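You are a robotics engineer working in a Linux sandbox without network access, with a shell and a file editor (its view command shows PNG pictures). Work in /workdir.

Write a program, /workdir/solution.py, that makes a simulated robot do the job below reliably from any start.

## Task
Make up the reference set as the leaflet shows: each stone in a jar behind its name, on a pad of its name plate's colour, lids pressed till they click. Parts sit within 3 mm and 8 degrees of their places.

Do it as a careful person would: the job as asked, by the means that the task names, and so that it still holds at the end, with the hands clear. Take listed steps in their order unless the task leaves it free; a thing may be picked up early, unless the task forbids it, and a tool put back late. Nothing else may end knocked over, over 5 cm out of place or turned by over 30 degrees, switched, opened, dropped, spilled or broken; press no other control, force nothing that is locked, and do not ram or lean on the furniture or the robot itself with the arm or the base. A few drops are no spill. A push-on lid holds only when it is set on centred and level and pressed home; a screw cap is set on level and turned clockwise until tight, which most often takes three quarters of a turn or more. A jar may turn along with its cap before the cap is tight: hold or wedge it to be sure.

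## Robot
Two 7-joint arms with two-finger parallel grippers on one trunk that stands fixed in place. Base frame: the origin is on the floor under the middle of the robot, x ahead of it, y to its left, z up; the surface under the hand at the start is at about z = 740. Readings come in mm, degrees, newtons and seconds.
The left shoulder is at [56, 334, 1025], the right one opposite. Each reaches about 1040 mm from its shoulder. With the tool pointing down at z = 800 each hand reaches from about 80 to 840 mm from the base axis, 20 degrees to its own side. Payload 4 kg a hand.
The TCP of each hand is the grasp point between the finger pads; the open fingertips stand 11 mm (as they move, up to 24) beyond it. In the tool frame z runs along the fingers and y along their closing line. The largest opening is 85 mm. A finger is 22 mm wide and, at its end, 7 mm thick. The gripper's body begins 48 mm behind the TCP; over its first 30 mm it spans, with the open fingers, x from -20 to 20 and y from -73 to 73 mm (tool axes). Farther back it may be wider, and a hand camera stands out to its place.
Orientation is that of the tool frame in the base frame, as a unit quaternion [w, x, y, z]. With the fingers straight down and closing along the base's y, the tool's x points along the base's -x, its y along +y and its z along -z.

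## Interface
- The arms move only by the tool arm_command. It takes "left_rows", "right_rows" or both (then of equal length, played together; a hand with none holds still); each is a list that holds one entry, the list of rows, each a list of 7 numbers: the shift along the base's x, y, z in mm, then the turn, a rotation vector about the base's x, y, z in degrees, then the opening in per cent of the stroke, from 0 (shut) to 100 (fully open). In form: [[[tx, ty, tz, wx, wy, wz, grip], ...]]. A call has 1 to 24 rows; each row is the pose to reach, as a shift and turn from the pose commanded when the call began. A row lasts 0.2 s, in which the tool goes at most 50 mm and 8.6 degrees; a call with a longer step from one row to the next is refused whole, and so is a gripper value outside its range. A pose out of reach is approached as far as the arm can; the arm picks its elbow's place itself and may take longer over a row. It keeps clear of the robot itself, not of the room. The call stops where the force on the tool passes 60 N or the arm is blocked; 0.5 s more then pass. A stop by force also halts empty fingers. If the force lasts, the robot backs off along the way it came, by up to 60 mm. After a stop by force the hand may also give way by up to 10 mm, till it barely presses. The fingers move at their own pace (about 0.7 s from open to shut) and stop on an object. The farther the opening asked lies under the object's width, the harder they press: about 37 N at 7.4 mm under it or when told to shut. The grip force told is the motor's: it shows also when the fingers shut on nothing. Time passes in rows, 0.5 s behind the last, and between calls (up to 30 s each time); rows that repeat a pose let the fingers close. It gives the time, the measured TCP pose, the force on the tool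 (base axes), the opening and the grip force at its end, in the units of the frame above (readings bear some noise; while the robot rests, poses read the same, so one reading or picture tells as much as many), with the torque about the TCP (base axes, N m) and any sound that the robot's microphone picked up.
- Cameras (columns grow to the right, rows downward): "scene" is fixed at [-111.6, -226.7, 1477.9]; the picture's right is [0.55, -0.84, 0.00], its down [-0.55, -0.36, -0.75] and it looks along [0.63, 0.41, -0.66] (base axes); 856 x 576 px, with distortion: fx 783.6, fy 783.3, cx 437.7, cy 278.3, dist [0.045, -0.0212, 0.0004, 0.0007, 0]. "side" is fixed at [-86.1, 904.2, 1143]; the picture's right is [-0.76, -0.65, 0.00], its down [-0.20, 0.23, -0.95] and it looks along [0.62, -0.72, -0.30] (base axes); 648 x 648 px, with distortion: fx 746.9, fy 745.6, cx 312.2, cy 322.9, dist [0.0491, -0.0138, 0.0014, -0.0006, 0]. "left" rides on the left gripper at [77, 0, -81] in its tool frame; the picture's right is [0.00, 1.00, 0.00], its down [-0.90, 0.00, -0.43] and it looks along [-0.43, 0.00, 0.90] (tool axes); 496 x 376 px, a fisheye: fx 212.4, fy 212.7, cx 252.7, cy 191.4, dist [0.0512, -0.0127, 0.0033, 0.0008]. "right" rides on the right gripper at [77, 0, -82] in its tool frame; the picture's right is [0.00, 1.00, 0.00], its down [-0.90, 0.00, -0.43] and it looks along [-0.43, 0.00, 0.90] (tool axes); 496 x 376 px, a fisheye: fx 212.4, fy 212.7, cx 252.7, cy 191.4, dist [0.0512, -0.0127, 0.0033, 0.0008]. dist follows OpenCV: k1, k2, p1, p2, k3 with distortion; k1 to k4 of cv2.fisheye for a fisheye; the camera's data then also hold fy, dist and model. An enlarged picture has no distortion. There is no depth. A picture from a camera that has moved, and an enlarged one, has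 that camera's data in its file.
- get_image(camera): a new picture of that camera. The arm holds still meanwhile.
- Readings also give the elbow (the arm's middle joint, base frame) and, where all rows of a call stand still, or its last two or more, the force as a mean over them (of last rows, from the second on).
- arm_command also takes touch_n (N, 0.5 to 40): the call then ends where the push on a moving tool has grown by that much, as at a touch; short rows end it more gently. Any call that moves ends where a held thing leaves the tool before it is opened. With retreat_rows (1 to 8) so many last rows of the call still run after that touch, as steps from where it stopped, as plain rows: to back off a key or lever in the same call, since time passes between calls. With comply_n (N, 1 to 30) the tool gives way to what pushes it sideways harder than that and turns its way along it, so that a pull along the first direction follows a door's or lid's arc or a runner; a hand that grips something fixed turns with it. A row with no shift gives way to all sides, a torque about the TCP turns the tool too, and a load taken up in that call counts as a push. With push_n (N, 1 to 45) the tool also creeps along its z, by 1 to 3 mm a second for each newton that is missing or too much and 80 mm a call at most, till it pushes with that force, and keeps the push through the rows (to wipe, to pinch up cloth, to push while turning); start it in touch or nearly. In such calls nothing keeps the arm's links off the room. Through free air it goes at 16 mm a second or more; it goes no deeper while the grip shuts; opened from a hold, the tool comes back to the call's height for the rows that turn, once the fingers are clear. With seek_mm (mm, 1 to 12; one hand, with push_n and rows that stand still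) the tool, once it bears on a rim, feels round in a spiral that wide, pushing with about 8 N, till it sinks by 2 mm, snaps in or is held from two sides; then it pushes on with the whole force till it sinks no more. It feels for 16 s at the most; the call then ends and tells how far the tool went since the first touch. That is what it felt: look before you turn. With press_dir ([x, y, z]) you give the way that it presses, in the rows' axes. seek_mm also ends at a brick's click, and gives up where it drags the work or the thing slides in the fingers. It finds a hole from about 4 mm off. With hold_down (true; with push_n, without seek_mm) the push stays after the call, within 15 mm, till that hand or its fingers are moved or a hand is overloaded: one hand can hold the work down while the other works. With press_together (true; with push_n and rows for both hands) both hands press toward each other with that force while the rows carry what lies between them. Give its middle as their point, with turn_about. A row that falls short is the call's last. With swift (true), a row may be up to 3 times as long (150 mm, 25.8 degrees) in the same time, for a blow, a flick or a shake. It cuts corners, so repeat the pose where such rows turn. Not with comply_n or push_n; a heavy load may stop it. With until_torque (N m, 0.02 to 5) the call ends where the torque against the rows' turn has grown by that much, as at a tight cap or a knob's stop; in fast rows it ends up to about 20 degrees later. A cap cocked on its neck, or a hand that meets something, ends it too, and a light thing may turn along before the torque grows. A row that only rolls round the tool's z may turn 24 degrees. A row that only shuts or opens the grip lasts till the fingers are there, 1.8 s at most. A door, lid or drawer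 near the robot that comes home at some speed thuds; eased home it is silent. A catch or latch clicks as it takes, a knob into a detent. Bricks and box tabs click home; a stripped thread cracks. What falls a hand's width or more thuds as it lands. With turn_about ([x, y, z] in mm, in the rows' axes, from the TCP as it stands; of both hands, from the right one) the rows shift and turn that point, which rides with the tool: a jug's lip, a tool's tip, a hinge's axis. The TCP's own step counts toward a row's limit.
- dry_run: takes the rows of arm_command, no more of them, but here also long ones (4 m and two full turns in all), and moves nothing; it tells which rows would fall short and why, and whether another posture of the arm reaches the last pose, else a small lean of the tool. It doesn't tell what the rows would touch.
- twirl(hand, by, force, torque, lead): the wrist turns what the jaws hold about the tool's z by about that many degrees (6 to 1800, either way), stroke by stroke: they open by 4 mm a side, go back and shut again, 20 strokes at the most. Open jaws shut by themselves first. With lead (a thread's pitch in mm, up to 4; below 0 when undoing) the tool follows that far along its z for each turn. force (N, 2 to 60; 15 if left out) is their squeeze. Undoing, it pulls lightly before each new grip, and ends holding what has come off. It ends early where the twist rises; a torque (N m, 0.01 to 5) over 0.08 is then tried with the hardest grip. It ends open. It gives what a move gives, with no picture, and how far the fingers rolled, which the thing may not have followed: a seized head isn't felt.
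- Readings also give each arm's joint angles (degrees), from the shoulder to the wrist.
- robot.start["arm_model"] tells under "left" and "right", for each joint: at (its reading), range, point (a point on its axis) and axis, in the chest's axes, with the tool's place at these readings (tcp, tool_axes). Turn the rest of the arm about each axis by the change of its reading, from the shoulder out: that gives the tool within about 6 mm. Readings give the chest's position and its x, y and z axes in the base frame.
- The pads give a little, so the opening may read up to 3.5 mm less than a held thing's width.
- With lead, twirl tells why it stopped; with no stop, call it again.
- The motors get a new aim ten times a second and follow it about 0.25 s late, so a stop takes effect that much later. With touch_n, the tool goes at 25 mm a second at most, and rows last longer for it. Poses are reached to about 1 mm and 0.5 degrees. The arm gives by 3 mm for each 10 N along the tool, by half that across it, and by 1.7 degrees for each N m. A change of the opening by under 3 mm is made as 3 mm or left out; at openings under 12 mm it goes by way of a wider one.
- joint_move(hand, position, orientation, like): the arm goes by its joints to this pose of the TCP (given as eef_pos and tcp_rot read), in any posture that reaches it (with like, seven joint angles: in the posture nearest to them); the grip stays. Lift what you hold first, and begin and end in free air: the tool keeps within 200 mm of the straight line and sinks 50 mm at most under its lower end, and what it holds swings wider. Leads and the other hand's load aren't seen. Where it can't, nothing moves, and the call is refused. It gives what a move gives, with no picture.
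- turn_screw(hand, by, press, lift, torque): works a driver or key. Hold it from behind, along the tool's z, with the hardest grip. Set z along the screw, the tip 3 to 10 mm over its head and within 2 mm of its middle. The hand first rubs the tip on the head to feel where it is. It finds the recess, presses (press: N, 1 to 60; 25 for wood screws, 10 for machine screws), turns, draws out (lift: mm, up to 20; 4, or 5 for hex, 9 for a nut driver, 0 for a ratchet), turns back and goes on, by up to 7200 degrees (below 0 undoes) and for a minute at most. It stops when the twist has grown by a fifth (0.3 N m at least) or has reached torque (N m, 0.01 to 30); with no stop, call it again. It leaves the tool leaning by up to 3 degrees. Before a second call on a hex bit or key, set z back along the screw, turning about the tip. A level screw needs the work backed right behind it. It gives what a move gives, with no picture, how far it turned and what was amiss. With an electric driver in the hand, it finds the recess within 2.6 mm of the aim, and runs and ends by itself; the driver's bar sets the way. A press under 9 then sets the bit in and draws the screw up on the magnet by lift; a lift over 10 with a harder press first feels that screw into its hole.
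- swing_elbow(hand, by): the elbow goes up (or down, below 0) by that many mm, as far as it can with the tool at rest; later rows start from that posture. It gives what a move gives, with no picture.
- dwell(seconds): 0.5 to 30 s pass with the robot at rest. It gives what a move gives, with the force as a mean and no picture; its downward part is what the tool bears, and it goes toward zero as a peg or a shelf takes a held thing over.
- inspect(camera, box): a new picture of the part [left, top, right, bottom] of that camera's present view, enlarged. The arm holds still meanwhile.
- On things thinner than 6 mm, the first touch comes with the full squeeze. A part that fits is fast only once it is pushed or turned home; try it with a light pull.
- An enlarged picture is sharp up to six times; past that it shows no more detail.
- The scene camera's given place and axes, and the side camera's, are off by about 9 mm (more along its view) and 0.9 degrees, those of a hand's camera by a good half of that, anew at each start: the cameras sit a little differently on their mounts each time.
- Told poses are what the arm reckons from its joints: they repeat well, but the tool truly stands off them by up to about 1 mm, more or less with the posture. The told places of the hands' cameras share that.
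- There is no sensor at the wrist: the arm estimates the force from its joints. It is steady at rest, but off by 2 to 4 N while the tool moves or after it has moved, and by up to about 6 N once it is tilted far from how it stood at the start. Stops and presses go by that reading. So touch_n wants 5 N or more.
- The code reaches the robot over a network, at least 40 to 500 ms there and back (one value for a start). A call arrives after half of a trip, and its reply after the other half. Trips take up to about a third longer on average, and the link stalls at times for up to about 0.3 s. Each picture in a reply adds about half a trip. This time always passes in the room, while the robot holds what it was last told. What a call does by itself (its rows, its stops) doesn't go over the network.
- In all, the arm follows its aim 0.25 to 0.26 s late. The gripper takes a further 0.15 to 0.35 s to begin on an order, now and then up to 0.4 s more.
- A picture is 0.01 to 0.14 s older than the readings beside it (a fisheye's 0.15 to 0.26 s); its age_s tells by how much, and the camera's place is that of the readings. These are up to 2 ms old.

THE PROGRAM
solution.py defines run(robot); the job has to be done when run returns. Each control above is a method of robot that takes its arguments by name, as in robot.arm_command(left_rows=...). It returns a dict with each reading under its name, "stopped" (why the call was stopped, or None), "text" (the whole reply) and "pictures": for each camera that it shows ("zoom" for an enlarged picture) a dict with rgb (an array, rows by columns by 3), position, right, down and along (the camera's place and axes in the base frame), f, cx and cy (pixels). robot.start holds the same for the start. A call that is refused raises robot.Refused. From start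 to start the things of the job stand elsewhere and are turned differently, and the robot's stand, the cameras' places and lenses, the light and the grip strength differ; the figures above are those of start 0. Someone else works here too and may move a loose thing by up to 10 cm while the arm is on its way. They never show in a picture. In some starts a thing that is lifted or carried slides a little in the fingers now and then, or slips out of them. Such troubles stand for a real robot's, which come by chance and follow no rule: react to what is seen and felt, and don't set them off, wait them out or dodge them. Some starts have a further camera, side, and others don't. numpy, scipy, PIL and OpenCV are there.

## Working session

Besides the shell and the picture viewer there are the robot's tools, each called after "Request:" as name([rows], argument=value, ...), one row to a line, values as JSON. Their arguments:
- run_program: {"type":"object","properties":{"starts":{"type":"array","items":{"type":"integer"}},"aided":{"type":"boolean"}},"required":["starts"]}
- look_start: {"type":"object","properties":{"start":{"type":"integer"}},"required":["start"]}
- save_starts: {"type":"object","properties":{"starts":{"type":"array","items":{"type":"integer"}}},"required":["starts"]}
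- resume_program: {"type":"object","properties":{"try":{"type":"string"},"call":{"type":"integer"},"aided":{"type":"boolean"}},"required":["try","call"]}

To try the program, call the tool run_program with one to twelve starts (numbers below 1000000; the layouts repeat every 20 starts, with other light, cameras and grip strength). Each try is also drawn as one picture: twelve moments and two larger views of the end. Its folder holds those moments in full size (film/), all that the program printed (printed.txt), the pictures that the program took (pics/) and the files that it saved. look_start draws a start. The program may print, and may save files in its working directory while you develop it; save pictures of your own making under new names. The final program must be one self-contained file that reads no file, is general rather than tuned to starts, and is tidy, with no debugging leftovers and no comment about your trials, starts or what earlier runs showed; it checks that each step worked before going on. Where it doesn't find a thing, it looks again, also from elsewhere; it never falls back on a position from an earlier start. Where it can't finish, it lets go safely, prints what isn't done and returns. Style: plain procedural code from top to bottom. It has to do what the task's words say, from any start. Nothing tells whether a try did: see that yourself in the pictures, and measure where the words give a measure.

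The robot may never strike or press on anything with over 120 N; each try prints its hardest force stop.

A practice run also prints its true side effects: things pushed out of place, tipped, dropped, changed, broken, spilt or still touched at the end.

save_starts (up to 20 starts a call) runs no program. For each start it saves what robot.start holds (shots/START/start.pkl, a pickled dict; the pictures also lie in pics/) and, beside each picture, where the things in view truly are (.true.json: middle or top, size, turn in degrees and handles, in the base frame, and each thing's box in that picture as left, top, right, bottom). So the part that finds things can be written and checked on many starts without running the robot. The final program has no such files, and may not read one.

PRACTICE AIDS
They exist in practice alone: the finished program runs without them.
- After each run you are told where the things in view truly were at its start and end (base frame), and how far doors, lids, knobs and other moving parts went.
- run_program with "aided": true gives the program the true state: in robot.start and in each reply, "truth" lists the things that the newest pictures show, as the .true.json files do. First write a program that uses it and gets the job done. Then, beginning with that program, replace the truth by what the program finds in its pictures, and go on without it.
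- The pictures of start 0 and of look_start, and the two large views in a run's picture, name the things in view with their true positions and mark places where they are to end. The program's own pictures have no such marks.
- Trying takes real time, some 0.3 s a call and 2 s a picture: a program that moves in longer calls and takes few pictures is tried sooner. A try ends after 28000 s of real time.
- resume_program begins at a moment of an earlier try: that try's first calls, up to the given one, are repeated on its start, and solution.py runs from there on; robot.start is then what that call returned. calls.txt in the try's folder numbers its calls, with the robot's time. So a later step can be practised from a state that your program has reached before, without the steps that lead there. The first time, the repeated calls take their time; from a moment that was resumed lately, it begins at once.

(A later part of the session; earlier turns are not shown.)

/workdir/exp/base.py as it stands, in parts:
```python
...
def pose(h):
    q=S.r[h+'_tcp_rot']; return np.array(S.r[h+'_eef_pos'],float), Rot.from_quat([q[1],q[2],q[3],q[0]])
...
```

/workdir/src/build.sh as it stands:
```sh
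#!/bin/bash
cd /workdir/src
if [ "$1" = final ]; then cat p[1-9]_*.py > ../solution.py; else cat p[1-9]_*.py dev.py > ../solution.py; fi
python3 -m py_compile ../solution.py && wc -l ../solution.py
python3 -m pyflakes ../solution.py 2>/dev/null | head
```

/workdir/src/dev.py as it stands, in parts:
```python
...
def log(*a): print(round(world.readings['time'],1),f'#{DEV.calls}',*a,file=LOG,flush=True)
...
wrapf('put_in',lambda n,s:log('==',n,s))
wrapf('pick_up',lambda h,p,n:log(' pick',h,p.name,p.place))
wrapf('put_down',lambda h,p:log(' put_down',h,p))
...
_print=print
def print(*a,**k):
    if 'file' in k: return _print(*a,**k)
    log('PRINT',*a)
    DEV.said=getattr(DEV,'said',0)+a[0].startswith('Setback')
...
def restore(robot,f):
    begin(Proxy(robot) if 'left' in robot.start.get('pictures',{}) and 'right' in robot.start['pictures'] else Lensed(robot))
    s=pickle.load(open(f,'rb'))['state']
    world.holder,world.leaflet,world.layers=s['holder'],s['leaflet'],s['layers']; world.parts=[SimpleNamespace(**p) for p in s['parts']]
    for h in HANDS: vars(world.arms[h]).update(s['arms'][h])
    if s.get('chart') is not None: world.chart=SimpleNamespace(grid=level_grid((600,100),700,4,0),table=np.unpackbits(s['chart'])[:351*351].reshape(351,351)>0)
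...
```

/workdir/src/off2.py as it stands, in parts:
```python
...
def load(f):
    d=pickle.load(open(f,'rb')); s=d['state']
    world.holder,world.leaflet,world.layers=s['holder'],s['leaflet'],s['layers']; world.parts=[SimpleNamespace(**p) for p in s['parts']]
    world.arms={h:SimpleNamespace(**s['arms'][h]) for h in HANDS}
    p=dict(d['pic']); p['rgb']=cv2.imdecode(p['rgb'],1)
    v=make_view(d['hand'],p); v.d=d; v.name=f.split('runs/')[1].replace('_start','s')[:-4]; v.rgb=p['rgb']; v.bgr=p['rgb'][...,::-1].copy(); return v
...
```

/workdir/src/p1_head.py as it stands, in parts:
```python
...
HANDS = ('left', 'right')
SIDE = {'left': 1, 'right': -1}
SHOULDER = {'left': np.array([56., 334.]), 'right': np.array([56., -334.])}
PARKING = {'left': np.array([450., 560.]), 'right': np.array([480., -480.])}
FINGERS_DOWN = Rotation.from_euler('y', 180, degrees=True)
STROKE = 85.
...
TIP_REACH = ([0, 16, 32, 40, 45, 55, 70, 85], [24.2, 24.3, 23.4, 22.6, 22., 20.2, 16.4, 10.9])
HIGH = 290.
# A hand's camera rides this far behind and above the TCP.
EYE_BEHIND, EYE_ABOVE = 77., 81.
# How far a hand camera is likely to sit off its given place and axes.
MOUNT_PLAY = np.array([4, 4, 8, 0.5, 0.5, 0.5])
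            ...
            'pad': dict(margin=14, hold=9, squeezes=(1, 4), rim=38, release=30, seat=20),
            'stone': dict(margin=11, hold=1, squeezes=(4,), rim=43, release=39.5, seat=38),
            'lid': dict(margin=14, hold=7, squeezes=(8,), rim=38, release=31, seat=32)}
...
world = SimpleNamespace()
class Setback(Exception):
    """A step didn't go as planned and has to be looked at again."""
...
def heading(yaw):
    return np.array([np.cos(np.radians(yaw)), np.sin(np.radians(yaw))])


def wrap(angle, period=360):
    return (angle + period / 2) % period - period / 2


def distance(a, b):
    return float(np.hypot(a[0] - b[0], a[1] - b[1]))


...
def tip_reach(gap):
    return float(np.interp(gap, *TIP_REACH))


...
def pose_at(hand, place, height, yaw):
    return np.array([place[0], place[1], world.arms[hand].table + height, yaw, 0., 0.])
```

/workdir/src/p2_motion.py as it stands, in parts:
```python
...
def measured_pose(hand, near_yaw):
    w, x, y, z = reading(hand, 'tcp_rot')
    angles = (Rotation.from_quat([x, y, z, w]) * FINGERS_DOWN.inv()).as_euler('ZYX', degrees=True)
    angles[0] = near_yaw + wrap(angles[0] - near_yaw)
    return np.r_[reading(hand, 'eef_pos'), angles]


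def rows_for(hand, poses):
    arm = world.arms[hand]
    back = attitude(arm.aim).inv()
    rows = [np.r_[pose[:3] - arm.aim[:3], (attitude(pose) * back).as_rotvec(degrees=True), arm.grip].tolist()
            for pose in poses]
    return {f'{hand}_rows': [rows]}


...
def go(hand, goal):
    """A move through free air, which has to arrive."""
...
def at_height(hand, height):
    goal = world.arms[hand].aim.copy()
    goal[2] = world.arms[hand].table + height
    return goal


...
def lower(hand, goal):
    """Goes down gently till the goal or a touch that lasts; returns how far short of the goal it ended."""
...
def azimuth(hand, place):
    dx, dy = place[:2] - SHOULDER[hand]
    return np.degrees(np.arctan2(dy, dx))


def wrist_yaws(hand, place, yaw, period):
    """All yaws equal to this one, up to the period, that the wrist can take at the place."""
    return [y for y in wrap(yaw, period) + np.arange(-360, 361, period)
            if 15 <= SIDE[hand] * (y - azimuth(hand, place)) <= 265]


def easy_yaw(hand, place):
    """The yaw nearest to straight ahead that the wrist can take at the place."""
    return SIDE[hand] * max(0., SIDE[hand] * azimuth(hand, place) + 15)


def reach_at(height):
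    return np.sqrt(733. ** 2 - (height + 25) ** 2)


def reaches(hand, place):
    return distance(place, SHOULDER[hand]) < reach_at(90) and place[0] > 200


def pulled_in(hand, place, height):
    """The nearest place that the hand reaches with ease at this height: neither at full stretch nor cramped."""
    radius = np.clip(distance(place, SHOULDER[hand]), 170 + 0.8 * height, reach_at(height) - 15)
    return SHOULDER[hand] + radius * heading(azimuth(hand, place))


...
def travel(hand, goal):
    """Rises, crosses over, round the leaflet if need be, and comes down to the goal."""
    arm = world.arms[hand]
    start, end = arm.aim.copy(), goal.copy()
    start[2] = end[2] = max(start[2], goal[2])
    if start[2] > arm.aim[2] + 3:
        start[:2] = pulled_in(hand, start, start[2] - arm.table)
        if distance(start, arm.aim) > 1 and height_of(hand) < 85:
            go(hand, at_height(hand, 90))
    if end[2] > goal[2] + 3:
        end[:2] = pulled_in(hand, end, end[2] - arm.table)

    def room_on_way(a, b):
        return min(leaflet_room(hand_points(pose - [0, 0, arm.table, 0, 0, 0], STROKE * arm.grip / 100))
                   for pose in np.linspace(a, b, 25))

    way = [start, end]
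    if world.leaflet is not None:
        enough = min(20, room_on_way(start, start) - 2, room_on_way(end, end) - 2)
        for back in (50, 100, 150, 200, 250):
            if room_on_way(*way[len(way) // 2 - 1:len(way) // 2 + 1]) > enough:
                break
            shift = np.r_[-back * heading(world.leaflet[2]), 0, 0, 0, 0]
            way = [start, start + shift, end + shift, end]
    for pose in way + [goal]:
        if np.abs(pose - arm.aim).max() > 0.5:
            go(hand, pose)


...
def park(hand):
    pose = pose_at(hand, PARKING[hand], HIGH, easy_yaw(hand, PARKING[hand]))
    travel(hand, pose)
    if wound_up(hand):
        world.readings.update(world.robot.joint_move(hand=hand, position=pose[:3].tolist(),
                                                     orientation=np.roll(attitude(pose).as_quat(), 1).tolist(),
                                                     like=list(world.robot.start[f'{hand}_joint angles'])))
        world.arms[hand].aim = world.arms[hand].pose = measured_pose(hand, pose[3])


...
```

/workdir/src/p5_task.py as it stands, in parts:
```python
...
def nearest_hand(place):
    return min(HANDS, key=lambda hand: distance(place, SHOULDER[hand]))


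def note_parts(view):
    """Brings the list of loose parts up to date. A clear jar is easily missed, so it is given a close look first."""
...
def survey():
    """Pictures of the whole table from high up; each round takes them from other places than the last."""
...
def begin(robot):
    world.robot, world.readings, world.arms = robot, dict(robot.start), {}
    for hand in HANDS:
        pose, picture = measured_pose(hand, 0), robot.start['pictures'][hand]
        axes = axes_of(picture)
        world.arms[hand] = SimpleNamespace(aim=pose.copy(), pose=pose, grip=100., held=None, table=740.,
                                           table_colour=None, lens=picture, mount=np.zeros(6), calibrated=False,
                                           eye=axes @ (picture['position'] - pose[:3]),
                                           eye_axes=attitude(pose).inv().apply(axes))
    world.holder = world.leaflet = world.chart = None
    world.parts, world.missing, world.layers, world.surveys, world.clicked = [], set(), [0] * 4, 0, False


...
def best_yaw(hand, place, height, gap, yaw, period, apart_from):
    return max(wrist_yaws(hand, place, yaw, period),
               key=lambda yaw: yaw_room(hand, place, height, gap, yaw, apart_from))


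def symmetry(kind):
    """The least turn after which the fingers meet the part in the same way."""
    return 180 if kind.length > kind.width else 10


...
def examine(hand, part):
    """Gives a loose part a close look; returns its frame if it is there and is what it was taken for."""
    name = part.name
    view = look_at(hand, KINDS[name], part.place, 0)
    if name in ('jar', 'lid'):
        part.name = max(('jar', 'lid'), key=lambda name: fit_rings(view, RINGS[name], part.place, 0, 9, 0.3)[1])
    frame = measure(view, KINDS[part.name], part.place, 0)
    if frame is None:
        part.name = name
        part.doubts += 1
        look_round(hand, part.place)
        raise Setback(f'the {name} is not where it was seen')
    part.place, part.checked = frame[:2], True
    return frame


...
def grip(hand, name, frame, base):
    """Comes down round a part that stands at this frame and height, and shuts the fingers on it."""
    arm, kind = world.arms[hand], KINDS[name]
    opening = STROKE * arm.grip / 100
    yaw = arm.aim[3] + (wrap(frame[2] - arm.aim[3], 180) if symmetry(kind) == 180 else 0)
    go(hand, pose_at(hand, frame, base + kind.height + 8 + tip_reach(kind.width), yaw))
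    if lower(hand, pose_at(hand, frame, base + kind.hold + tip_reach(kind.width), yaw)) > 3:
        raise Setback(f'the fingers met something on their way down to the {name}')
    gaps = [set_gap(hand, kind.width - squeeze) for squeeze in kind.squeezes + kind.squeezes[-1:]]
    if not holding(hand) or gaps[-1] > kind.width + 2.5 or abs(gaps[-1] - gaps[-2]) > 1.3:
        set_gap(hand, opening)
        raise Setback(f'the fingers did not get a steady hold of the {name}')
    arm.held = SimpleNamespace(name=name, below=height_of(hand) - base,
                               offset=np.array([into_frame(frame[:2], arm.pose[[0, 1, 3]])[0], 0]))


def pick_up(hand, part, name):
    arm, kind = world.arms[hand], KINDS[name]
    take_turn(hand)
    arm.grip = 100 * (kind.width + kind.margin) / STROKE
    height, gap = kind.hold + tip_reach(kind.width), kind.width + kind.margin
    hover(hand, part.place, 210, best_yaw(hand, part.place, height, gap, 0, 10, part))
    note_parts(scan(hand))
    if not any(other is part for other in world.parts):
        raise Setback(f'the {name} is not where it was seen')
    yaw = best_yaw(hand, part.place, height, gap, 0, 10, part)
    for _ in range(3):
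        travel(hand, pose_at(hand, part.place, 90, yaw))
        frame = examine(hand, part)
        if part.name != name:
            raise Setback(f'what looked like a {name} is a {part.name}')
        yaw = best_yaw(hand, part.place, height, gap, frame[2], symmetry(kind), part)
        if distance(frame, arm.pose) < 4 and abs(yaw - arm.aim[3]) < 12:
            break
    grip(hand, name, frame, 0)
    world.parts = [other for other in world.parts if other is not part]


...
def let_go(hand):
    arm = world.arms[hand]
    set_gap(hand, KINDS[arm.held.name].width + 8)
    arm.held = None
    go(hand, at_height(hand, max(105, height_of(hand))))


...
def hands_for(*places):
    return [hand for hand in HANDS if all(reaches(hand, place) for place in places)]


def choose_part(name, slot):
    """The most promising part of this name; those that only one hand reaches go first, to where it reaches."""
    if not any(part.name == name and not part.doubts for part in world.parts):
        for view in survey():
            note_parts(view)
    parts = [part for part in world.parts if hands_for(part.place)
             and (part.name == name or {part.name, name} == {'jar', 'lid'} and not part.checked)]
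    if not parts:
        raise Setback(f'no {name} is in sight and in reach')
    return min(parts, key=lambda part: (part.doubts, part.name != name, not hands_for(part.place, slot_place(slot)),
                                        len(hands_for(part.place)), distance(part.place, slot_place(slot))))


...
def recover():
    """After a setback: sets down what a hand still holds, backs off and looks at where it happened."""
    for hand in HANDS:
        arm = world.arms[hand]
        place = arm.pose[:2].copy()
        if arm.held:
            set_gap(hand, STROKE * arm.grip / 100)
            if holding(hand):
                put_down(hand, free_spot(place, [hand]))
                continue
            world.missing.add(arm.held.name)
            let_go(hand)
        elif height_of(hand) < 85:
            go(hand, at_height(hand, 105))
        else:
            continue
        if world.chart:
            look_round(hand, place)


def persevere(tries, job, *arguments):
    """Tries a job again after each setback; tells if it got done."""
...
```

```bash
cd /workdir; python3 - <<'E'
import json,glob,numpy as np
S={'l':np.array([56,334]),'r':np.array([56,-334])}
for s in range(20):
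    seen={}
    for f in glob.glob(f'shots/{s}/**/*.true.json',recursive=True):
        d=json.load(open(f))
        d=d if isinstance(d,list) else d.get('things',d)
        for t in d:
            c=t.get('centre') or t.get('top')
            seen[(t['name'],tuple(c))]=t
    L=[]
    for (n,c),t in seen.items():
        if 'leaflet' in n or 'holder' in n or 'table' in n: continue
        L.append((round(min(np.hypot(*(np.array(c[:2])-v)) for v in S.values())),n[:12],c[:2]))
    h=[(c[:2],t.get('yaw')) for (n,c),t in seen.items() if 'holder' in n]
    print(s,len(L),sum('lid' in l[1] for l in L),h,sorted(L)[-3:])
E
grep -h "ready" runs/01[89]_start3/log.txt | cut -c1-400
```

```text
0 15 3 [((422.0, 216.0), -122.0)] [(590, 'jar lid', (588.0, -79.0)), (616, 'jar pad', (640.0, 138.0)), (662, 'jar lid', (680.0, -113.0))]
1 15 3 [((494.0, 128.0), 159.0)] [(673, 'jar pad', (700.0, 139.0)), (689, 'jar pad', (698.0, 84.0)), (701, 'jar lid', (717.0, -100.0))]
2 15 3 [((529.0, 70.0), -85.0)] [(610, 'jar pad', (644.0, 171.0)), (629, 'jar pad', (621.0, 57.0)), (650, 'jar pad', (642.0, -52.0))]
3 15 3 [((630.0, 209.0), -90.0)] [(701, 'gem jar', (727.0, 536.0)), (707, 'jade stone', (691.0, 24.0)), (714, 'jar lid', (715.0, -58.0))]
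4 15 3 [((460.0, 192.0), 13.0)] [(663, 'jar lid', (695.0, -159.0)), (666, 'jar pad', (675.0, 89.0)), (694, 'jar pad', (675.0, 21.0))]
5 15 3 [((483.0, 92.0), 167.0)] [(662, 'jar pad', (669.0, 85.0)), (674, 'jar lid', (699.0, -133.0)), (686, 'jar pad', (671.0, 29.0))]
6 15 3 [((380.0, 147.0), -85.0)] [(605, 'jar pad', (659.0, 283.0)), (632, 'jade stone', (624.0, -56.0)), (641, 'jar pad', (628.0, 44.0))]
7 15 3 [((373.0, 182.0), -171.0)] [(628, 'jar lid', (656.0, -150.0)), (630, 'jar pad', (632.0, 78.0)), (634, 'jade stone', (616.0, -37.0))]
8 15 3 [((468.0, 127.0), 56.0)] [(616, 'jar pad', (627.0, 103.0)), (629, 'gem jar', (679.0, 423.0)), (636, 'jar pad', (624.0, 47.0))]
9 15 3 [((490.0, 65.0), -103.0)] [(617, 'jar pad', (632.0, 112.0)), (653, 'jar pad', (618.0, 2.0)), (694, 'jar lid', (723.0, -142.0))]
10 15 3 [((437.0, 204.0), 9.0)] [(616, 'jar lid', (633.0, -117.0)), (625, 'lapis stone', (612.0, -48.0)), (637, 'jar pad', (602.0, 5.0))]
11 15 3 [((413.0, 92.0), -162.0)] [(624, 'lapis stone', (629.0, -86.0)), (638, 'jar pad', (617.0, 31.0)), (660, 'jar lid', (685.0, -134.0))]
12 15 3 [((454.0, 204.0), -20.0)] [(647, 'jar pad', (679.0, 161.0)), (672, 'jar pad', (668.0, 57.0)), (720, 'jar lid', (729.0, -79.0))]
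13 15 3 [((444.0, 146.0), -81.0)] [(622, 'jar pad', (643.0, 129.0)), (648, 'jar lid', (678.0, -154.0)), (650, 'jade stone', (621.0, -12.0))]
14 15 3 [((397.0, 163.0), -10.0)] [(614, 'jar pad', (645.0, 162.0)), (615, 'jar pad', (594.0, 37.0)), (627, 'lapis stone', (600.0, -22.0))]
15 15 3 [((408.0, 165.0), 91.0)] [(606, 'jar lid', (615.0, -100.0)), (612, 'jar pad', (640.0, 152.0)), (674, 'lapis stone', (660.0, 36.0))]
16 15 3 [((442.0, 102.0), 4.0)] [(664, 'jar pad', (695.0, 152.0)), (671, 'jar pad', (682.0, 93.0)), (695, 'jar pad', (677.0, 21.0))]
17 15 3 [((465.0, 115.0), 179.0)] [(632, 'jade stone', (609.0, 28.0)), (645, 'jar pad', (651.0, 86.0)), (649, 'jar lid', (652.0, -76.0))]
18 15 3 [((450.0, 80.0), 84.0)] [(674, 'lapis stone', (687.0, -98.0)), (686, 'jar pad', (688.0, 67.0)), (709, 'jar lid', (748.0, -181.0))]
19 15 3 [((510.0, 141.0), -88.0)] [(613, 'jar lid', (649.0, -178.0)), (615, 'jar pad', (628.0, 109.0)), (648, 'jar pad', (640.0, 54.0))]
```

View /workdir/runs/020_start23/film.png

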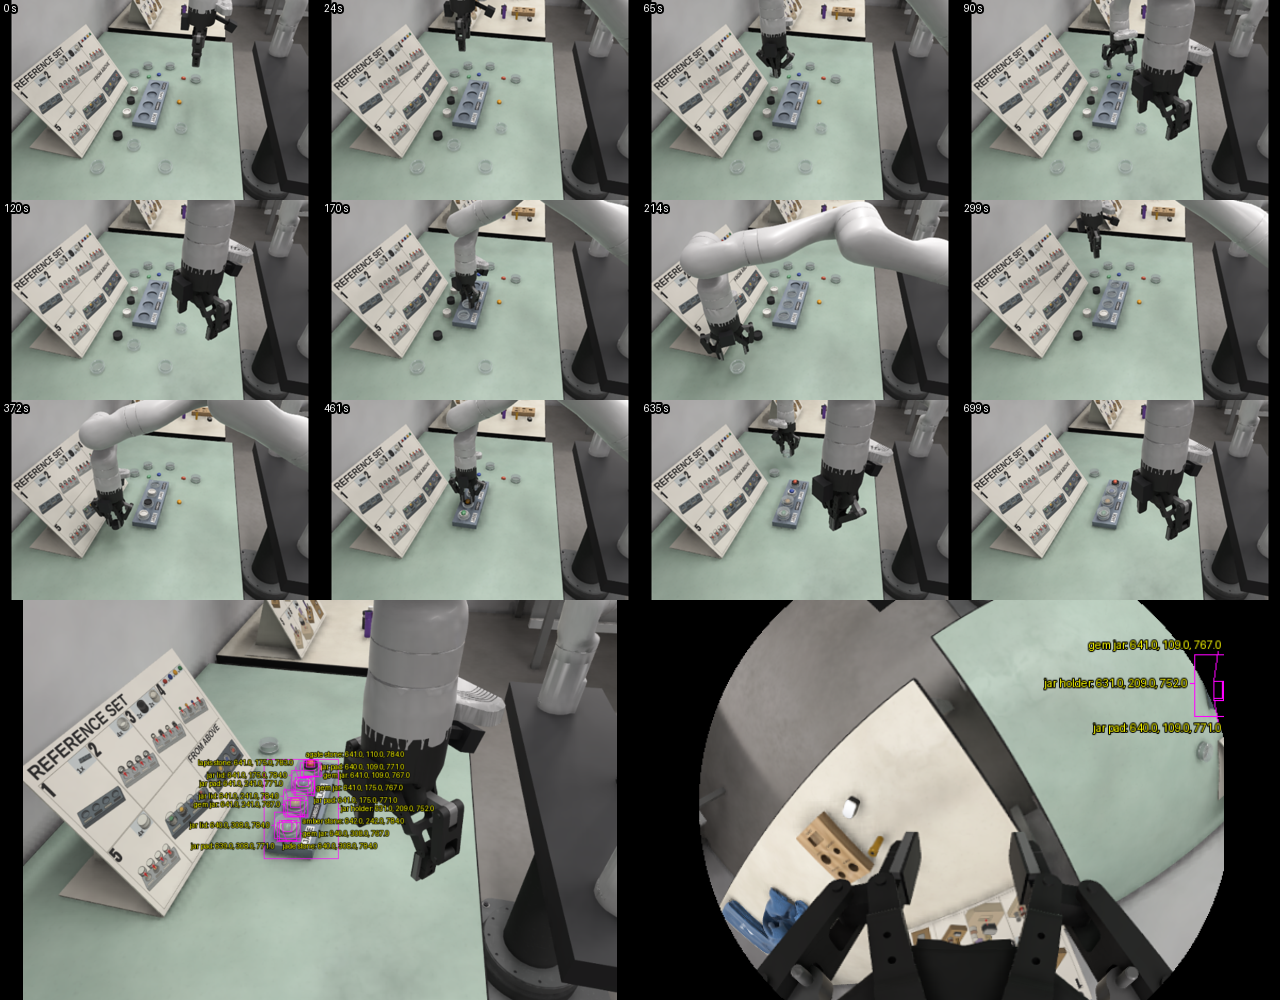

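```bash
cd /workdir; python3 - <<'E'
import glob,re,numpy as np
S={'l':np.array([56,334]),'r':np.array([56,-334])}
R={}
for f in sorted(glob.glob('runs/*/log.txt')):
    s=int(f.split('start')[1].split('/')[0])%20
    t=open(f).read()
    for l in t.split('\n'):
        if ' ready ' in l:
            lids=[(int(a),int(b)) for a,b in re.findall(r'(?:lid|jar)\[\s*(-?\d+)[, ]\s*(-?\d+)\]',l)]
            R[s]=(f,len(lids),sorted((round(min(np.hypot(*(np.array(c)-v)) for v in S.values())),c) for c in lids)[-2:])
for s in sorted(R): print(s,R[s])
E
ls runs | sed 's/_.*//' | uniq -c | tr '\n' ' '
```

```text
0 ('runs/020_start20/log.txt', 8, [(649, (633, 37)), (661, (679, -114))])
1 ('runs/017_start1/log.txt', 8, [(700, (716, -100)), (720, (700, 12))])
2 ('runs/020_start22/log.txt', 8, [(583, (623, -198)), (602, (619, -121))])
3 ('runs/020_start23/log.txt', 7, [(701, (727, 536)), (714, (715, -58))])
4 ('runs/020_start24/log.txt', 8, [(623, (609, 48)), (661, (694, -160))])
5 ('runs/020_start25/log.txt', 8, [(671, (663, -48)), (674, (699, -133))])
6 ('runs/020_start26/log.txt', 8, [(589, (610, -134)), (596, (553, 5))])
7 ('runs/020_start27/log.txt', 8, [(597, (553, 4)), (628, (656, -150))])
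8 ('runs/020_start28/log.txt', 8, [(628, (678, 423)), (643, (627, -39))])
9 ('runs/020_start29/log.txt', 8, [(596, (620, -140)), (693, (722, -141))])
15 ('runs/017_start15/log.txt', 8, [(605, (639, -174)), (606, (615, -101))])
17 ('runs/020_start37/log.txt', 7, [(622, (659, 488)), (649, (652, -76))])
19 ('runs/017_start19/log.txt', 8, [(613, (649, -177)), (655, (625, -9))])
      1 002       1 003       1 004       1 005       4 006       1 007       2 008       4 009       1 010      12 011       1 012       4 013       1 014       1 015       1 016       6 017       4 018       3 019      10 020 
```

```bash
cd /workdir; ls shots/3 shots/3/pics; python3 - <<'E'
import pickle,cv2,numpy as np
d=pickle.load(open('shots/3/start.pkl','rb'))
ims=[]
for k in d['pictures']:
    p=d['pictures'][k]
    if k not in('scene','side'): continue
    im=p['rgb'][...,::-1].copy()
    for c in ([762,17,752],[715,-58,752]):
        r=np.array([p['right'],p['down'],p['along']])@(np.array(c)-p['position'])
        u=(int(p['cx']+p['f']*r[0]/r[2]),int(p['cy']+p['f']*r[1]/r[2]))
        cv2.circle(im,u,22,(0,0,255),1)
    cv2.imwrite(f'v/s3_{k}.png',im); print(k)
E
```

```text
shots/3:
pics
start.pkl

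shots/3/pics:
000_left.json
000_left.png
000_left.true.json
000_right.json
000_right.png
000_right.true.json
000_scene.json
000_scene.png
000_scene.true.json
000_side.json
000_side.png
000_side.true.json
scene
side
```

View /workdir/v/s3_scene.png

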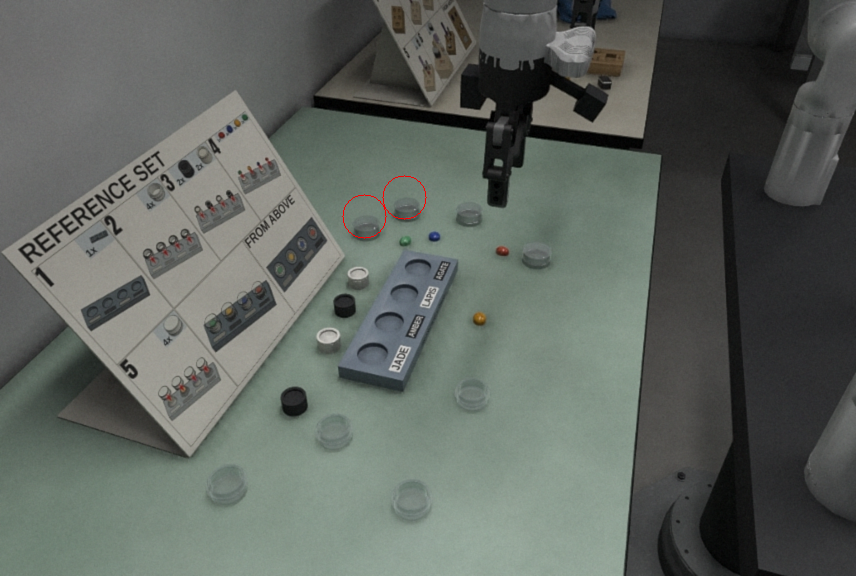

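```bash
cd /workdir; for s in 22 23; do grep -A32 "== jade" runs/020_start$s/log.txt | cut -c1-200 | head -24; done; echo; for d in runs/020_start*; do grep -A14 -E "== (jade|amber|lapis|agate)" $d/log.txt | grep -E "measure" | sed 's/.*measure//' | tr '\n' ';' | sed 's/array//g; s/  */ /g' | cut -c1-900; echo; done
```

```text
475.2 #305 == jade 0
475.2 #305  pick right jade [ 536.85 -212.4 ]
491.1 #313    measure v97 [-0.19  0.05 59.69] score 0.08 (array([-1.1 ,  0.89,  0.  ]), -120.0, 0)
495.2 #315    measure v98 [ 0.08 -0.31 59.73] score 0.08 (array([-0.91,  0.84,  0.  ]), -120.0, 0)
499.9 #317    lower short -0.0 h25.2 gap 28.5/0.0 F[0.8, -0.5, -1.2]
503.1 #319  grip h25.3 gap 16.8/20.0 F[0.5, -0.7, -1.2] [0.13 0.  ]
508.0 #322    holder v99 True 1 [ 1.92 -0.04  0.01]
508.0 #322  hold [0.13 0.  ] h79.0 gap 16.8/20.4 F[0.0, 0.9, 0.3]
511.6 #324    lower short 1.0 h65.8 gap 16.8/20.6 F[2.0, -0.3, 1.6]
511.6 #325    holder v100 True 1 [-0.46 -0.38 -0.1 ]
517.0 #329    holder v101 True 2 [0.18 0.07 0.01]
517.0 #330     truth [('gem jar', [537.0, 103.0, 767.0], 0), ('gem jar', [531.0, 169.0, 767.0], 0), ('gem jar', [542.0, 38.0, 767.0], 0)]
517.0 #330    measure v102 [ 0.26  0.19 83.17] score 0.05 (array([-0.76,  0.66,  0.  ]), -97.0, 0)
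517.0 #330  TAKE OUT [532.01 169.53  83.17]
525.0 #334    lower short 1.4 h66.1 gap 25.7/0.3 F[1.5, 0.0, 2.6]
528.2 #336  grip h65.2 gap 16.8/14.5 F[1.9, -0.3, 1.2] [-0.04  0.  ]
531.7 #339    holder v103 True 1 [0.19 0.05 0.07]
531.7 #339  hold [-0.04  0.  ] h81.2 gap 16.8/20.1 F[0.1, 0.3, -0.7]
535.9 #341    lower short -0.1 h66.6 gap 16.8/20.8 F[-0.7, 1.3, -1.6]
535.9 #342    holder v104 True 1 [0.28 0.16 0.17]
541.2 #346    holder v105 True 2 [-0.27 -0.25 -0.24]
541.2 #347     truth [('gem jar', [537.0, 103.0, 767.0], 0), ('gem jar', [530.0, 170.0, 767.0], 0), ('gem jar', [542.0, 38.0, 767.0], 0)]
541.2 #347    measure v106 [-0.32  0.11 95.67] score 0.06 (array([-0.95,  0.7 ,  0.  ]), -85.0, 0)
541.2 #347 == amber 1
384.0 #269 == jade 0
384.0 #269  pick left jade [691.97  24.46]
393.6 #275    measure v82 [ 0.54  1.98 62.6 ] score 0.08 (array([0.64, 2.07, 0.  ]), -119.0, 0)
395.6 #277    measure v83 [ 0.06  0.27 61.46] score 0.08 (array([0.1 , 0.09, 0.  ]), -119.0, 0)
399.7 #279    lower short 0.2 h25.4 gap 28.0/0.1 F[0.0, -0.2, -1.4]
402.6 #281  grip h25.6 gap 16.8/18.0 F[0.0, -0.2, -1.3] [-0.36  0.  ]
406.7 #284    holder v84 True 2 [-0.09  0.15 -0.12]
406.7 #284  hold [-0.36  0.  ] h79.2 gap 16.8/18.1 F[-1.6, -0.7, -1.5]
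409.8 #286    lower short 0.1 h65.2 gap 16.8/18.7 F[1.0, -0.4, -1.6]
409.8 #287    holder v85 True 2 [-0.02  0.14  0.01]
414.6 #291    holder v86 True 2 [ 0.37 -0.1   0.06]
414.6 #292    measure v87 [-0.45 -0.1  78.47] score 0.04 (array([-1.38, -0.54,  0.  ]), -102.0, 0)
414.6 #292  TAKE OUT [640.92 307.44  78.47]
421.6 #296    lower short 0.7 h65.4 gap 24.8/0.1 F[-0.2, 0.3, -0.5]
424.5 #298  grip h65.2 gap 16.8/18.8 F[-0.9, 0.1, -1.2] [0.2 0. ]
427.2 #301    holder v88 True 2 [-0.12 -0.01 -0.03]
427.2 #301  hold [0.2 0. ] h80.8 gap 16.8/18.0 F[1.1, 0.2, -1.5]
430.9 #303    lower short -0.2 h66.5 gap 16.8/18.9 F[0.5, -0.5, -0.6]
430.9 #304    holder v89 True 2 [-0.28  0.1  -0.03]
435.5 #308    holder v90 True 2 [0.27 0.27 0.01]
435.5 #309    measure v91 [-0.21  0.24 90.11] score 0.05 (array([-0.33,  0.11,  0.  ]), -90.0, 0)
435.5 #309 == amber 1
435.5 #309  pick left amber [524.37 182.18]
443.7 #315    measure v93 [  1.03  -0.98 103.35] score 0.05 (array([ 1.01, -1.1 , -0.5 ]), -75.0, 0)

 v92 [ -0.05 -0.28 123.03] score 0.08 (([-0.2 , 0.21, 0. ]), -58.0, 0); v93 [ -0.36 -0.12 -57.55] score 0.09 (([-0.15, 0.5 , 0. ]), -58.0, 0); v97 [ 0.12 0.51 58.8 ] score 0.05 (([0.56, 0.17, 0. ]), -121.0, 0); v99 [ 0.81 0.38 85.89] score 0.09 (([ 1.3 , 0.44, -0.5 ]), 90.0, 0); v100 [ 0.19 0.08 89.13] score 0.07 (([ 0.5 , 0.05, -0.5 ]), 90.0, 0); v104 [ 0.57 -0.46 59.67] score 0.02 (([ 1.28, -0.23, -0.5 ]), 60.0, 0); v106 [ 0.69 2.26 109.78] score 0.12 (([ 0.85, 1.8 , -0.5 ]), -47.0, 0); v110 [ 0.68 0.53 60.2 ] score 0.03 (([ 0.85, 0.6 , -0.5 ]), 133.0, 0); v112 [ 0.22 0.49 187.92] score 0.06 (([0.81, 0.37, 0. ]), 6.0, 0); v113 [ -0.19 -0.23 186.45] score 0.09 (([ 0.59, -0.12, 0. ]), 6.0, 0); v117 [-0.04 0.8 59.05] score 0.03 (([0.37, 0.9 , 0. ]), -121.0, 0);

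 v97 [-0.19 0.05 59.69] score 0.08 (([-1.1 , 0.89, 0. ]), -120.0, 0); v98 [ 0.08 -0.31 59.73] score 0.08 (([-0.91, 0.84, 0. ]), -120.0, 0); v102 [ 0.26 0.19 83.17] score 0.05 (([-0.76, 0.66, 0. ]), -97.0, 0); v108 [ -0.12 -0.31 -82.69] score 0.06 (([-1.88, 0.03, -0.5 ]), -82.0, 0); v112 [ -0.13 -0.35 -83.73] score 0.02 (([-0.46, -0.48, -0.5 ]), -84.0, 0); v114 [0.9 0.57 3.96] score 0.13 (([-0.94, 0.86, -0.5 ]), -14.0, 0); v118 [ 0.36 0.48 60.07] score 0.02 (([-0.52, 0.12, -0.5 ]), 40.0, 0); v120 [ 1.76 1.48 184.54] score 0.07 (([0.16, 1.18, 0. ]), 6.0, 0); v121 [ -0.46 -0.08 186. ] score 0.08 (([-1.6, -0.3, 0. ]), 6.0, 0); v125 [ -0.21 -0.29 -84.51] score 0.03 (([-1.12, 0.38, 0. ]), -85.0, 0);

 v82 [ 0.54 1.98 62.6 ] score 0.08 (([0.64, 2.07, 0. ]), -119.0, 0); v83 [ 0.06 0.27 61.46] score 0.08 (([0.1 , 0.09, 0. ]), -119.0, 0); v87 [-0.45 -0.1 78.47] score 0.04 (([-1.38, -0.54, 0. ]), -102.0, 0); v93 [ 1.03 -0.98 103.35] score 0.05 (([ 1.01, -1.1 , -0.5 ]), -75.0, 0); v94 [ 0.1 -0.26 -74.93] score 0.07 (([-0.03, -0.12, -0.5 ]), -75.0, 0); v98 [-0.03 0.81 90.49] score 0.02 (([-0.25, 0.54, -0.5 ]), -90.0, 0); v100 [-0.48 -0.29 8.13] score 0.15 (([-0.56, -0.26, -0.5 ]), -38.0, 0); v104 [-0.26 0.41 60.78] score 0.02 (([-1.1 , 0.51, -0.5 ]), -133.0, 0); v106 [ 0.37 0.06 174.25] score 0.10 (([-0.75, 0.07, 0. ]), -6.0, 0); v110 [-0.05 0.38 89.43] score 0.03 (([-0.16, 0.4 , 0. ]), 89.0, 0); v112 [0.3 0.21 0. ] score 0.50 (([0.35, 0.32, 0. ]), -88.0, 0);


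 v79 [-0.62 0.1 92.55] score 0.06 (([-0.86, -0.47, 0. ]), -89.0, 0); v80 [ 0.19 -0.29 90.94] score 0.09 (([-0.24, -0.57, 0. ]), -89.0, 0); v84 [ -0.27 -0.28 166.86] score 0.03 (([-0.17, -0.62, 0. ]), -13.0, 0); v86 [ 0.07 0.82 123.44] score 0.07 (([ 0.16, 0.23, -0.5 ]), -57.0, 0); v90 [ 0.48 -0.18 166.22] score 0.03 (([ 0.14, -0.2 , -0.5 ]), -13.0, 0); v92 [ 0.18 -0.17 -9.78] score 0.14 (([-0.34, -0.42, -0.5 ]), -28.0, 0); v96 [-0.29 -0.29 -0.04] score 0.03 (([ 0.5 , -0.34, -0.5 ]), -158.0, 0); v98 [ 1.5 -1.13 154.56] score 0.07 (([ 1.23, -0.45, 0. ]), -27.0, 0); v99 [ -0.24 0.09 -26.45] score 0.09 (([-0.27, 0.68, 0. ]), -27.0, 0); v103 [ 0.13 0.5 166.64] score 0.04 (([0. , 0.57, 0. ]), -14.0, 0); v105 [ 0.3 -0.38 0. ] score 0.48 (([-0.09, -0.6 , 0. ]), -111.0, 0);

 v79 [-0.44 -0.24 73.54] score 0.08 (([0.75, 0.4 , 0. ]), 73.0, 0); v83 [ 0.36 0.42 -85.51] score 0.06 (([1.32, 1.16, 0. ]), 94.0, 0); v85 [-0.01 -1.4 80.24] score 0.10 (([ 1.51, -1.17, -0.5 ]), -100.0, 0); v89 [-0.88 0.94 92.76] score 0.02 (([-0.09, 1.03, -0.5 ]), -86.0, 0); v91 [-1.13 0.21 62.75] score 0.13 (([-0.37, 1.34, -0.5 ]), -77.0, 0); v95 [-0.15 -0.62 -5.98] score 0.02 (([ 0.63, -0.25, -0.5 ]), 138.0, 0); v97 [ -0.66 -0.95 188.47] score 0.07 (([-0.44, -0.86, 0. ]), 10.0, 0); v98 [ -0.24 0.19 189.52] score 0.09 (([0.22, 0.08, 0. ]), 10.0, 0); v102 [ -0.3 -0.36 -85.67] score 0.05 (([0.42, 0.06, 0. ]), 94.0, 0); v104 [0.05 0. 0. ] score 0.45 (([-0.38, -0.36, 0. ]), -91.0, 0);


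 v81 [ 0.03 0.1 71.43] score 0.05 (([0.03, 0.55, 0. ]), -110.0, 0); v82 [-0.2 0.14 69.6 ] score 0.07 (([-0. , 0.45, 0. ]), -110.0, 0); v86 [-0.11 -0.11 56.46] score 0.05 (([ 0.32, -0.14, 0. ]), -123.0, 0); v88 [ 0.32 -0.85 88.67] score 0.07 (([ 0.14, -0.99, -0.5 ]), -87.0, 0); v89 [ 0.19 -0.2 92.27] score 0.06 (([-0.17, -0.15, -0.5 ]), -87.0, 0); v93 [-0.49 0.52 56.99] score 0.03 (([-0.23, 0.66, -0.5 ]), -122.0, 0); v95 [ 0.81 0.86 53.68] score 0.12 (([ 1.24, 0.45, -0.5 ]), -56.0, 0); v99 [ 0.02 -0.49 58.74] score 0.02 (([ 0.44, -0.15, -0.5 ]), -7.0, 0); v101 [ -0.68 -1.11 185.49] score 0.08 (([-0.92, -1.16, 0. ]), 6.0, 0); v102 [ 0.22 0.06 185.93] score 0.08 (([-0.23, -0.05, 0. ]), 6.0, 0); v106 [ 0.33 -0.13 56.47] score 0.02 (([-0.04, -0.07, 0. ]), -124.0, 0); v108 [-0.27 0. 0. ] score 0.44 (([0.21, 0.28, 0. ]), -87.0, 0);

 v82 [ -0.09 -0.05 159.42] score 0.08 (([0.81, 0.44, 0. ]), 160.0, 0); v83 [ -0.06 -0.03 159.68] score 0.08 (([0.91, 0.49, 0. ]), 160.0, 0); v87 [-0.64 0.53 76.65] score 0.04 (([-0.04, -0.66, 0. ]), 76.0, 0); v89 [-0.25 0.31 70.95] score 0.08 (([ 0.14, 0.7 , -0.5 ]), -109.0, 0); v93 [ 0.27 0.9 75.53] score 0.02 (([ 0.15, 0.79, -0.5 ]), -104.0, 0); v95 [-0.09 -0.94 53.19] score 0.12 (([ 0.22, -1.29, -0.5 ]), -22.0, 0); v99 [ 0.04 0.38 117.66] score 0.02 (([-0.61, 0.09, -0.5 ]), -119.0, 0); v101 [ 1.87 -0.95 -19.8 ] score 0.08 (([ 1.67, -1.38, 0. ]), -20.0, 0); v105 [-0.06 0.31 76.17] score 0.03 (([0.05, 0. , 0. ]), 76.0, 0); v107 [-0.42 0.31 0. ] score 0.41 None;

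 v79 [ 1.07 0.1 61.64] score 0.09 (([1.66, 0.51, 0. ]), -119.0, 0); v80 [ 0.3 0.12 61.55] score 0.09 (([0.59, 0.41, 0. ]), -119.0, 0); v84 [ -0.09 0.12 178.1 ] score 0.05 (([0.58, 0.5 , 0. ]), 178.0, 0); v86 [ 1.6 0.47 86.02] score 0.10 (([ 2. , 1. , -0.5]), -95.0, 0); v90 [ 0.16 0.42 177.64] score 0.03 (([ 0.36, 1.38, -0.5 ]), 178.0, 0); v92 [ 1.97 1.83 131.17] score 0.17 (([ 1.96, 1.59, -0.5 ]), 47.0, 0); v96 [ 0.09 -0.17 59.4 ] score 0.03 (([ 1.14, 0.48, -0.5 ]), -116.0, 0); v98 [-0.12 -0.76 -6.65] score 0.08 (([ 0.99, -0.47, 0. ]), -5.0, 0); v99 [ 0.2 -0.15 -5.18] score 0.10 (([1.1 , 0.29, 0. ]), -5.0, 0); v103 [ 0.5 0.87 180.67] score 0.03 (([1.87, 1.18, 0. ]), 1.0, 0); v105 [0.19 0. 0. ] score 0.46 None;
```

```bash
cd /workdir/src; python3 - <<'E'
import re
def sub(f,a,b,n=1):
    s=open(f).read(); assert s.count(a)>=1,(f,a); assert n!=1 or s.count(a)==1,(f,a,s.count(a)); open(f,'w').write(s.replace(a,b))
sub('p1_head.py',"FINGERS_DOWN =","EASY_POSTURE = [-20, 20, 0, 85, 0, 75, 160]\nFINGERS_DOWN =")
sub('p1_head.py',"hold=1, squeezes=(4,), rim=43, release=39.5","hold=2, squeezes=(4,), rim=43, release=40")
sub('p1_head.py',"""    return np.array([place[0], place[1], world.arms[hand].table + height, yaw, 0., 0.])""",
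"""    arm = world.arms[hand]
    return np.array([place[0], place[1], arm.table + height, yaw, arm.lean, 0.])""")
sub('p2_motion.py',"like=list(world.robot.start[f'{hand}_joint angles'])))","like=EASY_POSTURE))")
sub('p2_motion.py','''    """All yaws equal to this one, up to the period, that the wrist can take at the place."""
    return [y for y in wrap(yaw, period) + np.arange(-360, 361, period)
            if 15 <= SIDE[hand] * (y - azimuth(hand, place)) <= 265]
''','''    """All yaws equal to this one, up to the period, that the wrist can take at the place.

    A leaning hand has to keep its fingers pointing away from the shoulder, whatever yaw is asked.
    """
    least, most, period = (155, 205, 10) if world.arms[hand].lean else (15, 265, period)
    return [y for y in wrap(yaw, period) + np.arange(-360, 361, period)
            if least <= SIDE[hand] * (y - azimuth(hand, place)) <= most]
''')
sub('p2_motion.py','''def reach_at(height):
    return np.sqrt(733. ** 2 - (height + 25) ** 2)


def reaches(hand, place):
    return distance(place, SHOULDER[hand]) < reach_at(90) and place[0] > 200


def pulled_in(hand, place, height):
    """The nearest place that the hand reaches with ease at this height: neither at full stretch nor cramped."""
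    radius = np.clip(distance(place, SHOULDER[hand]), 170 + 0.8 * height, reach_at(height) - 15)
''','''def reach_at(height, lean=0):
    return np.sqrt(733. ** 2 - (height + 25) ** 2) + 4.5 * lean


def reaches(hand, place, lean=0):
    return distance(place, SHOULDER[hand]) < reach_at(90, lean) and place[0] > 200


def pulled_in(hand, place, height, lean=0):
    """The nearest place that the hand reaches with ease at this height: neither at full stretch nor cramped."""
    radius = np.clip(distance(place, SHOULDER[hand]), 170 + 0.8 * height, reach_at(height, lean) - 15)
''')
sub('p2_motion.py',"pulled_in(hand, start, start[2] - arm.table)","pulled_in(hand, start, start[2] - arm.table, start[4])")
sub('p2_motion.py',"pulled_in(hand, end, end[2] - arm.table)","pulled_in(hand, end, end[2] - arm.table, end[4])")
sub('p1_head.py',"HIGH = 290.\n","HIGH = 290.\n# Beyond the reach of the upright hand, the fingers slant outward by up to this much.\nMOST_LEAN = 28\n")
sub('p5_task.py',"grip=100., held=None, table=740.,","grip=100., lean=0, held=None, table=740.,")
sub('p5_task.py',"""    yaw = arm.aim[3] + (wrap(frame[2] - arm.aim[3], 180) if symmetry(kind) == 180 else 0)
    go(hand, pose_at(hand, frame, base + kind.height + 8 + tip_reach(kind.width), yaw))
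    if lower(hand, pose_at(hand, frame, base + kind.hold + tip_reach(kind.width), yaw)) > 3:
""","""    yaw = arm.aim[3] + (wrap(frame[2] - arm.aim[3], 180) if symmetry(kind) == 180 and not arm.lean else 0)
    place, tips = frame[:2] + 0.3 * arm.lean * heading(yaw), base + tip_reach(kind.width) + 0.05 * arm.lean
    go(hand, pose_at(hand, place, tips + kind.height + 8, yaw))
    if lower(hand, pose_at(hand, place, tips + kind.hold, yaw)) > 3:
""")
sub('p5_task.py',"def pick_up(hand, part, name):","def pick_up(hand, part, name, lean=0):")
sub('p5_task.py',"""        raise Setback(f'the {name} is not where it was seen')
    yaw = best_yaw(hand, part.place, height, gap, 0, 10, part)
""","""        raise Setback(f'the {name} is not where it was seen')
    arm.lean = lean
    yaw = best_yaw(hand, part.place, height, gap, 0, 10, part)
""")
sub('p5_task.py',"""    arm.held = None
    go(hand, at_height(hand, max(105""","""    arm.held, arm.lean = None, 0
    go(hand, at_height(hand, max(105""")
sub('p5_task.py',"""    if not any(part.name == name and not part.doubts for part in world.parts):
        for view in survey():
            note_parts(view)
    parts = [part for part in world.parts if hands_for(part.place)
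             and (part.name == name or {part.name, name} == {'jar', 'lid'} and not part.checked)]
    if not parts:
""","""    def candidates():
        return [part for part in world.parts if reaches(nearest_hand(part.place), part.place, MOST_LEAN - 3)
                and (part.name == name or {part.name, name} == {'jar', 'lid'} and not part.checked)]

    if not any(part.name == name and not part.doubts for part in candidates()):
        for view in survey():
            note_parts(view)
    parts = candidates()
    if not parts:
""")
sub('p5_task.py',"""        pick_up(hand, part, name)
        part = put_down""","""        pick_up(hand, part, name, lean_for(hand, part.place))
        part = put_down""")
sub('p2_motion.py','''def pulled_in(''','''def lean_for(hand, place):
    return 0 if reaches(hand, place) else 3 + min(lean for lean in range(MOST_LEAN) if reaches(hand, place, lean))


def pulled_in(''')
sub('p5_task.py',"""        place = arm.pose[:2].copy()
        if arm.held:
""","""        place, arm.lean = arm.pose[:2].copy(), arm.lean if arm.held else 0
        if arm.held:
""")
sub('dev.py',"lambda h,p,n:log(' pick',h,p.name,p.place)","lambda h,p,n,l=0:log(' pick',h,p.name,p.place,l)")
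sub('dev.py',"    world.holder,world.leaflet,world.layers=s['holder']","    world.missing=set(s.get('missing',()))\n    world.holder,world.leaflet,world.layers=s['holder']")
E
./build.sh; grep -n "#490\|#437" ../runs/020_start23/log.txt | head -5; ls ../runs/020_start23/v13*; cat >> ../solution.py <<'E'
def run(robot):
    restore(robot,'/workdir/runs/020_start23/v134_see_seated.pkl')
    for h in HANDS:
        a=world.arms[h]; a.lean=0; a.pose=measured_pose(h,a.aim[3]); a.aim=a.pose.copy()
    world.arms['left'].grip=0.
    world.layers=[4,4,4,3]; world.surveys=1
    persevere(8,put_in,'lid',3); persevere(3,withdraw); _print(world.layers)
E
```

```text
1375 ../solution.py
194:608.1 #437  pressed True
195:608.1 #437 == lid 2
216:693.7 #490  pressed True
217:693.7 #490 == lid 3
218:693.7 #490 PRINT Setback: no lid is in sight and in reach
../runs/020_start23/v130_holder_in_place.pkl
../runs/020_start23/v131_check_hold.pkl
../runs/020_start23/v132_holder_in_place.pkl
../runs/020_start23/v133_holder_in_place.pkl
../runs/020_start23/v134_see_seated.pkl
```

Request:
resume_program(try="020_start23", call=490, aided=true)

```text
start 23: the program ran to its end; ended at 775 s after 54 calls; force stops 0; side effects: none; picture: runs/021_start23/film.png
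truly, at the start (base frame, mm): jar holder middle [631.0, 209.0, 752.0], turned -90.0 degrees; gem jar middle [498.0, 328.0, 751.0], turned -64.0 degrees; jar pad middle [712.0, 290.0, 751.0], turned 101.0 degrees; jade stone middle [691.0, 24.0, 746.0], turned -119.0 degrees; gem jar middle [523.0, 496.0, 751.0], turned -111.0 degrees; jar pad middle [709.0, 405.0, 751.0], turned -77.0 degrees; amber stone middle [525.0, 178.0, 746.0], turned -75.0 degrees; gem jar middle [642.0, 434.0, 751.0], turned 152.0 degrees; jar pad middle [725.0, 148.0, 751.0], turned -91.0 degrees; lapis stone middle [648.0, -3.0, 745.0], turned -38.0 degrees; gem jar middle [727.0, 536.0, 751.0], turned -86.0 degrees; jar pad middle [720.0, 215.0, 751.0], turned -56.0 degrees; agate stone middle [528.0, 5.0, 746.0], turned -6.0 degrees; jar lid middle [472.0, 9.0, 752.0], turned -88.0 degrees; jar lid middle [606.0, -76.0, 752.0], turned 96.0 degrees; jar lid middle [715.0, -58.0, 752.0], turned -65.0 degrees
truly, at the end (base frame, mm): jar holder middle [631.0, 209.0, 752.0], turned -90.0 degrees; gem jar middle [641.0, 241.0, 767.0], turned -53.0 degrees; jar pad middle [641.0, 175.0, 771.0], turned 77.0 degrees; jade stone middle [640.0, 308.0, 784.0], turned -90.0 degrees; gem jar middle [641.0, 175.0, 767.0], turned -112.0 degrees; jar pad middle [640.0, 109.0, 771.0], turned -169.0 degrees; amber stone middle [642.0, 242.0, 784.0], turned -90.0 degrees; gem jar middle [640.0, 308.0, 767.0], turned 152.0 degrees; jar pad middle [639.0, 308.0, 771.0], turned -89.0 degrees; lapis stone middle [641.0, 175.0, 783.0], turned -133.0 degrees; gem jar middle [641.0, 109.0, 767.0], turned 34.0 degrees; jar pad middle [641.0, 241.0, 771.0], turned -43.0 degrees; agate stone middle [641.0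, 110.0, 784.0], turned 89.0 degrees; jar lid middle [640.0, 308.0, 784.0], turned -128.0 degrees; jar lid middle [641.0, 241.0, 784.0], turned 76.0 degrees; jar lid middle [641.0, 175.0, 784.0], turned -85.0 degrees
[4, 4, 4, 4]
```

```bash
cd /workdir; cut -c1-230 runs/021_start23/log.txt
```

```text
694.8 #0 == lid 3
699.3 #3  look_round v1 [652. -56.] lid[763,16]
699.3 #3  pick left lid [763.35  16.36] 15
706.7 #8    measure v3 [-0.29 -0.1   0.  ] score 0.49 None
711.2 #10    lower short 0.0 h29.6 gap 59.8/0.1 F[-0.4, 0.2, -2.3]
714.3 #12  grip h29.8 gap 45.5/30.4 F[-0.3, 0.1, -2.3] [-4.12  0.  ]
714.3 #12  put_down left [652. -56.]
722.2 #16    lower short 0.3 h29.6 gap 45.5/30.8 F[-0.6, -0.5, -0.2]
725.3 #18  pick left lid [652. -56.] 0
732.2 #24    measure v5 [-0.6   0.07  0.  ] score 0.52 None
736.7 #26    lower short 0.3 h29.1 gap 59.5/0.0 F[-2.0, 1.5, -1.4]
740.3 #28  grip h29.4 gap 45.5/30.2 F[-1.9, 1.3, 1.7] [-0.26  0.  ]
744.6 #31    holder v6 True 2 [ 0.38 -0.39 -0.05]
744.6 #32    measure v7 [0.11 0.33 0.  ] score 0.34 None
744.6 #32  hold [-0.34 -0.07] h96.4 gap 45.5/30.8 F[2.4, -0.6, -2.4]
748.3 #34    lower short 2.0 h62.4 gap 45.5/30.4 F[-1.9, -0.3, 0.6]
748.3 #35    holder v8 True 1 [-0.28 -0.01  0.03]
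753.1 #39    holder v9 True 2 [ 0.05 -0.18  0.02]
753.1 #40    measure v10 [ 1.09 -0.56  0.  ] score 0.25 None
761.9 #45    lower short 4.0 h80.7 gap 0.0/28.8 F[-2.0, 0.0, 5.9]
761.9 #46    ['heard: snap']
766.1 #48  pressed True
766.1 #48  recover ('left', array([641.3 , 108.9 , 844.6 , 239.84,   0.  ,   0.  ]), None)
```

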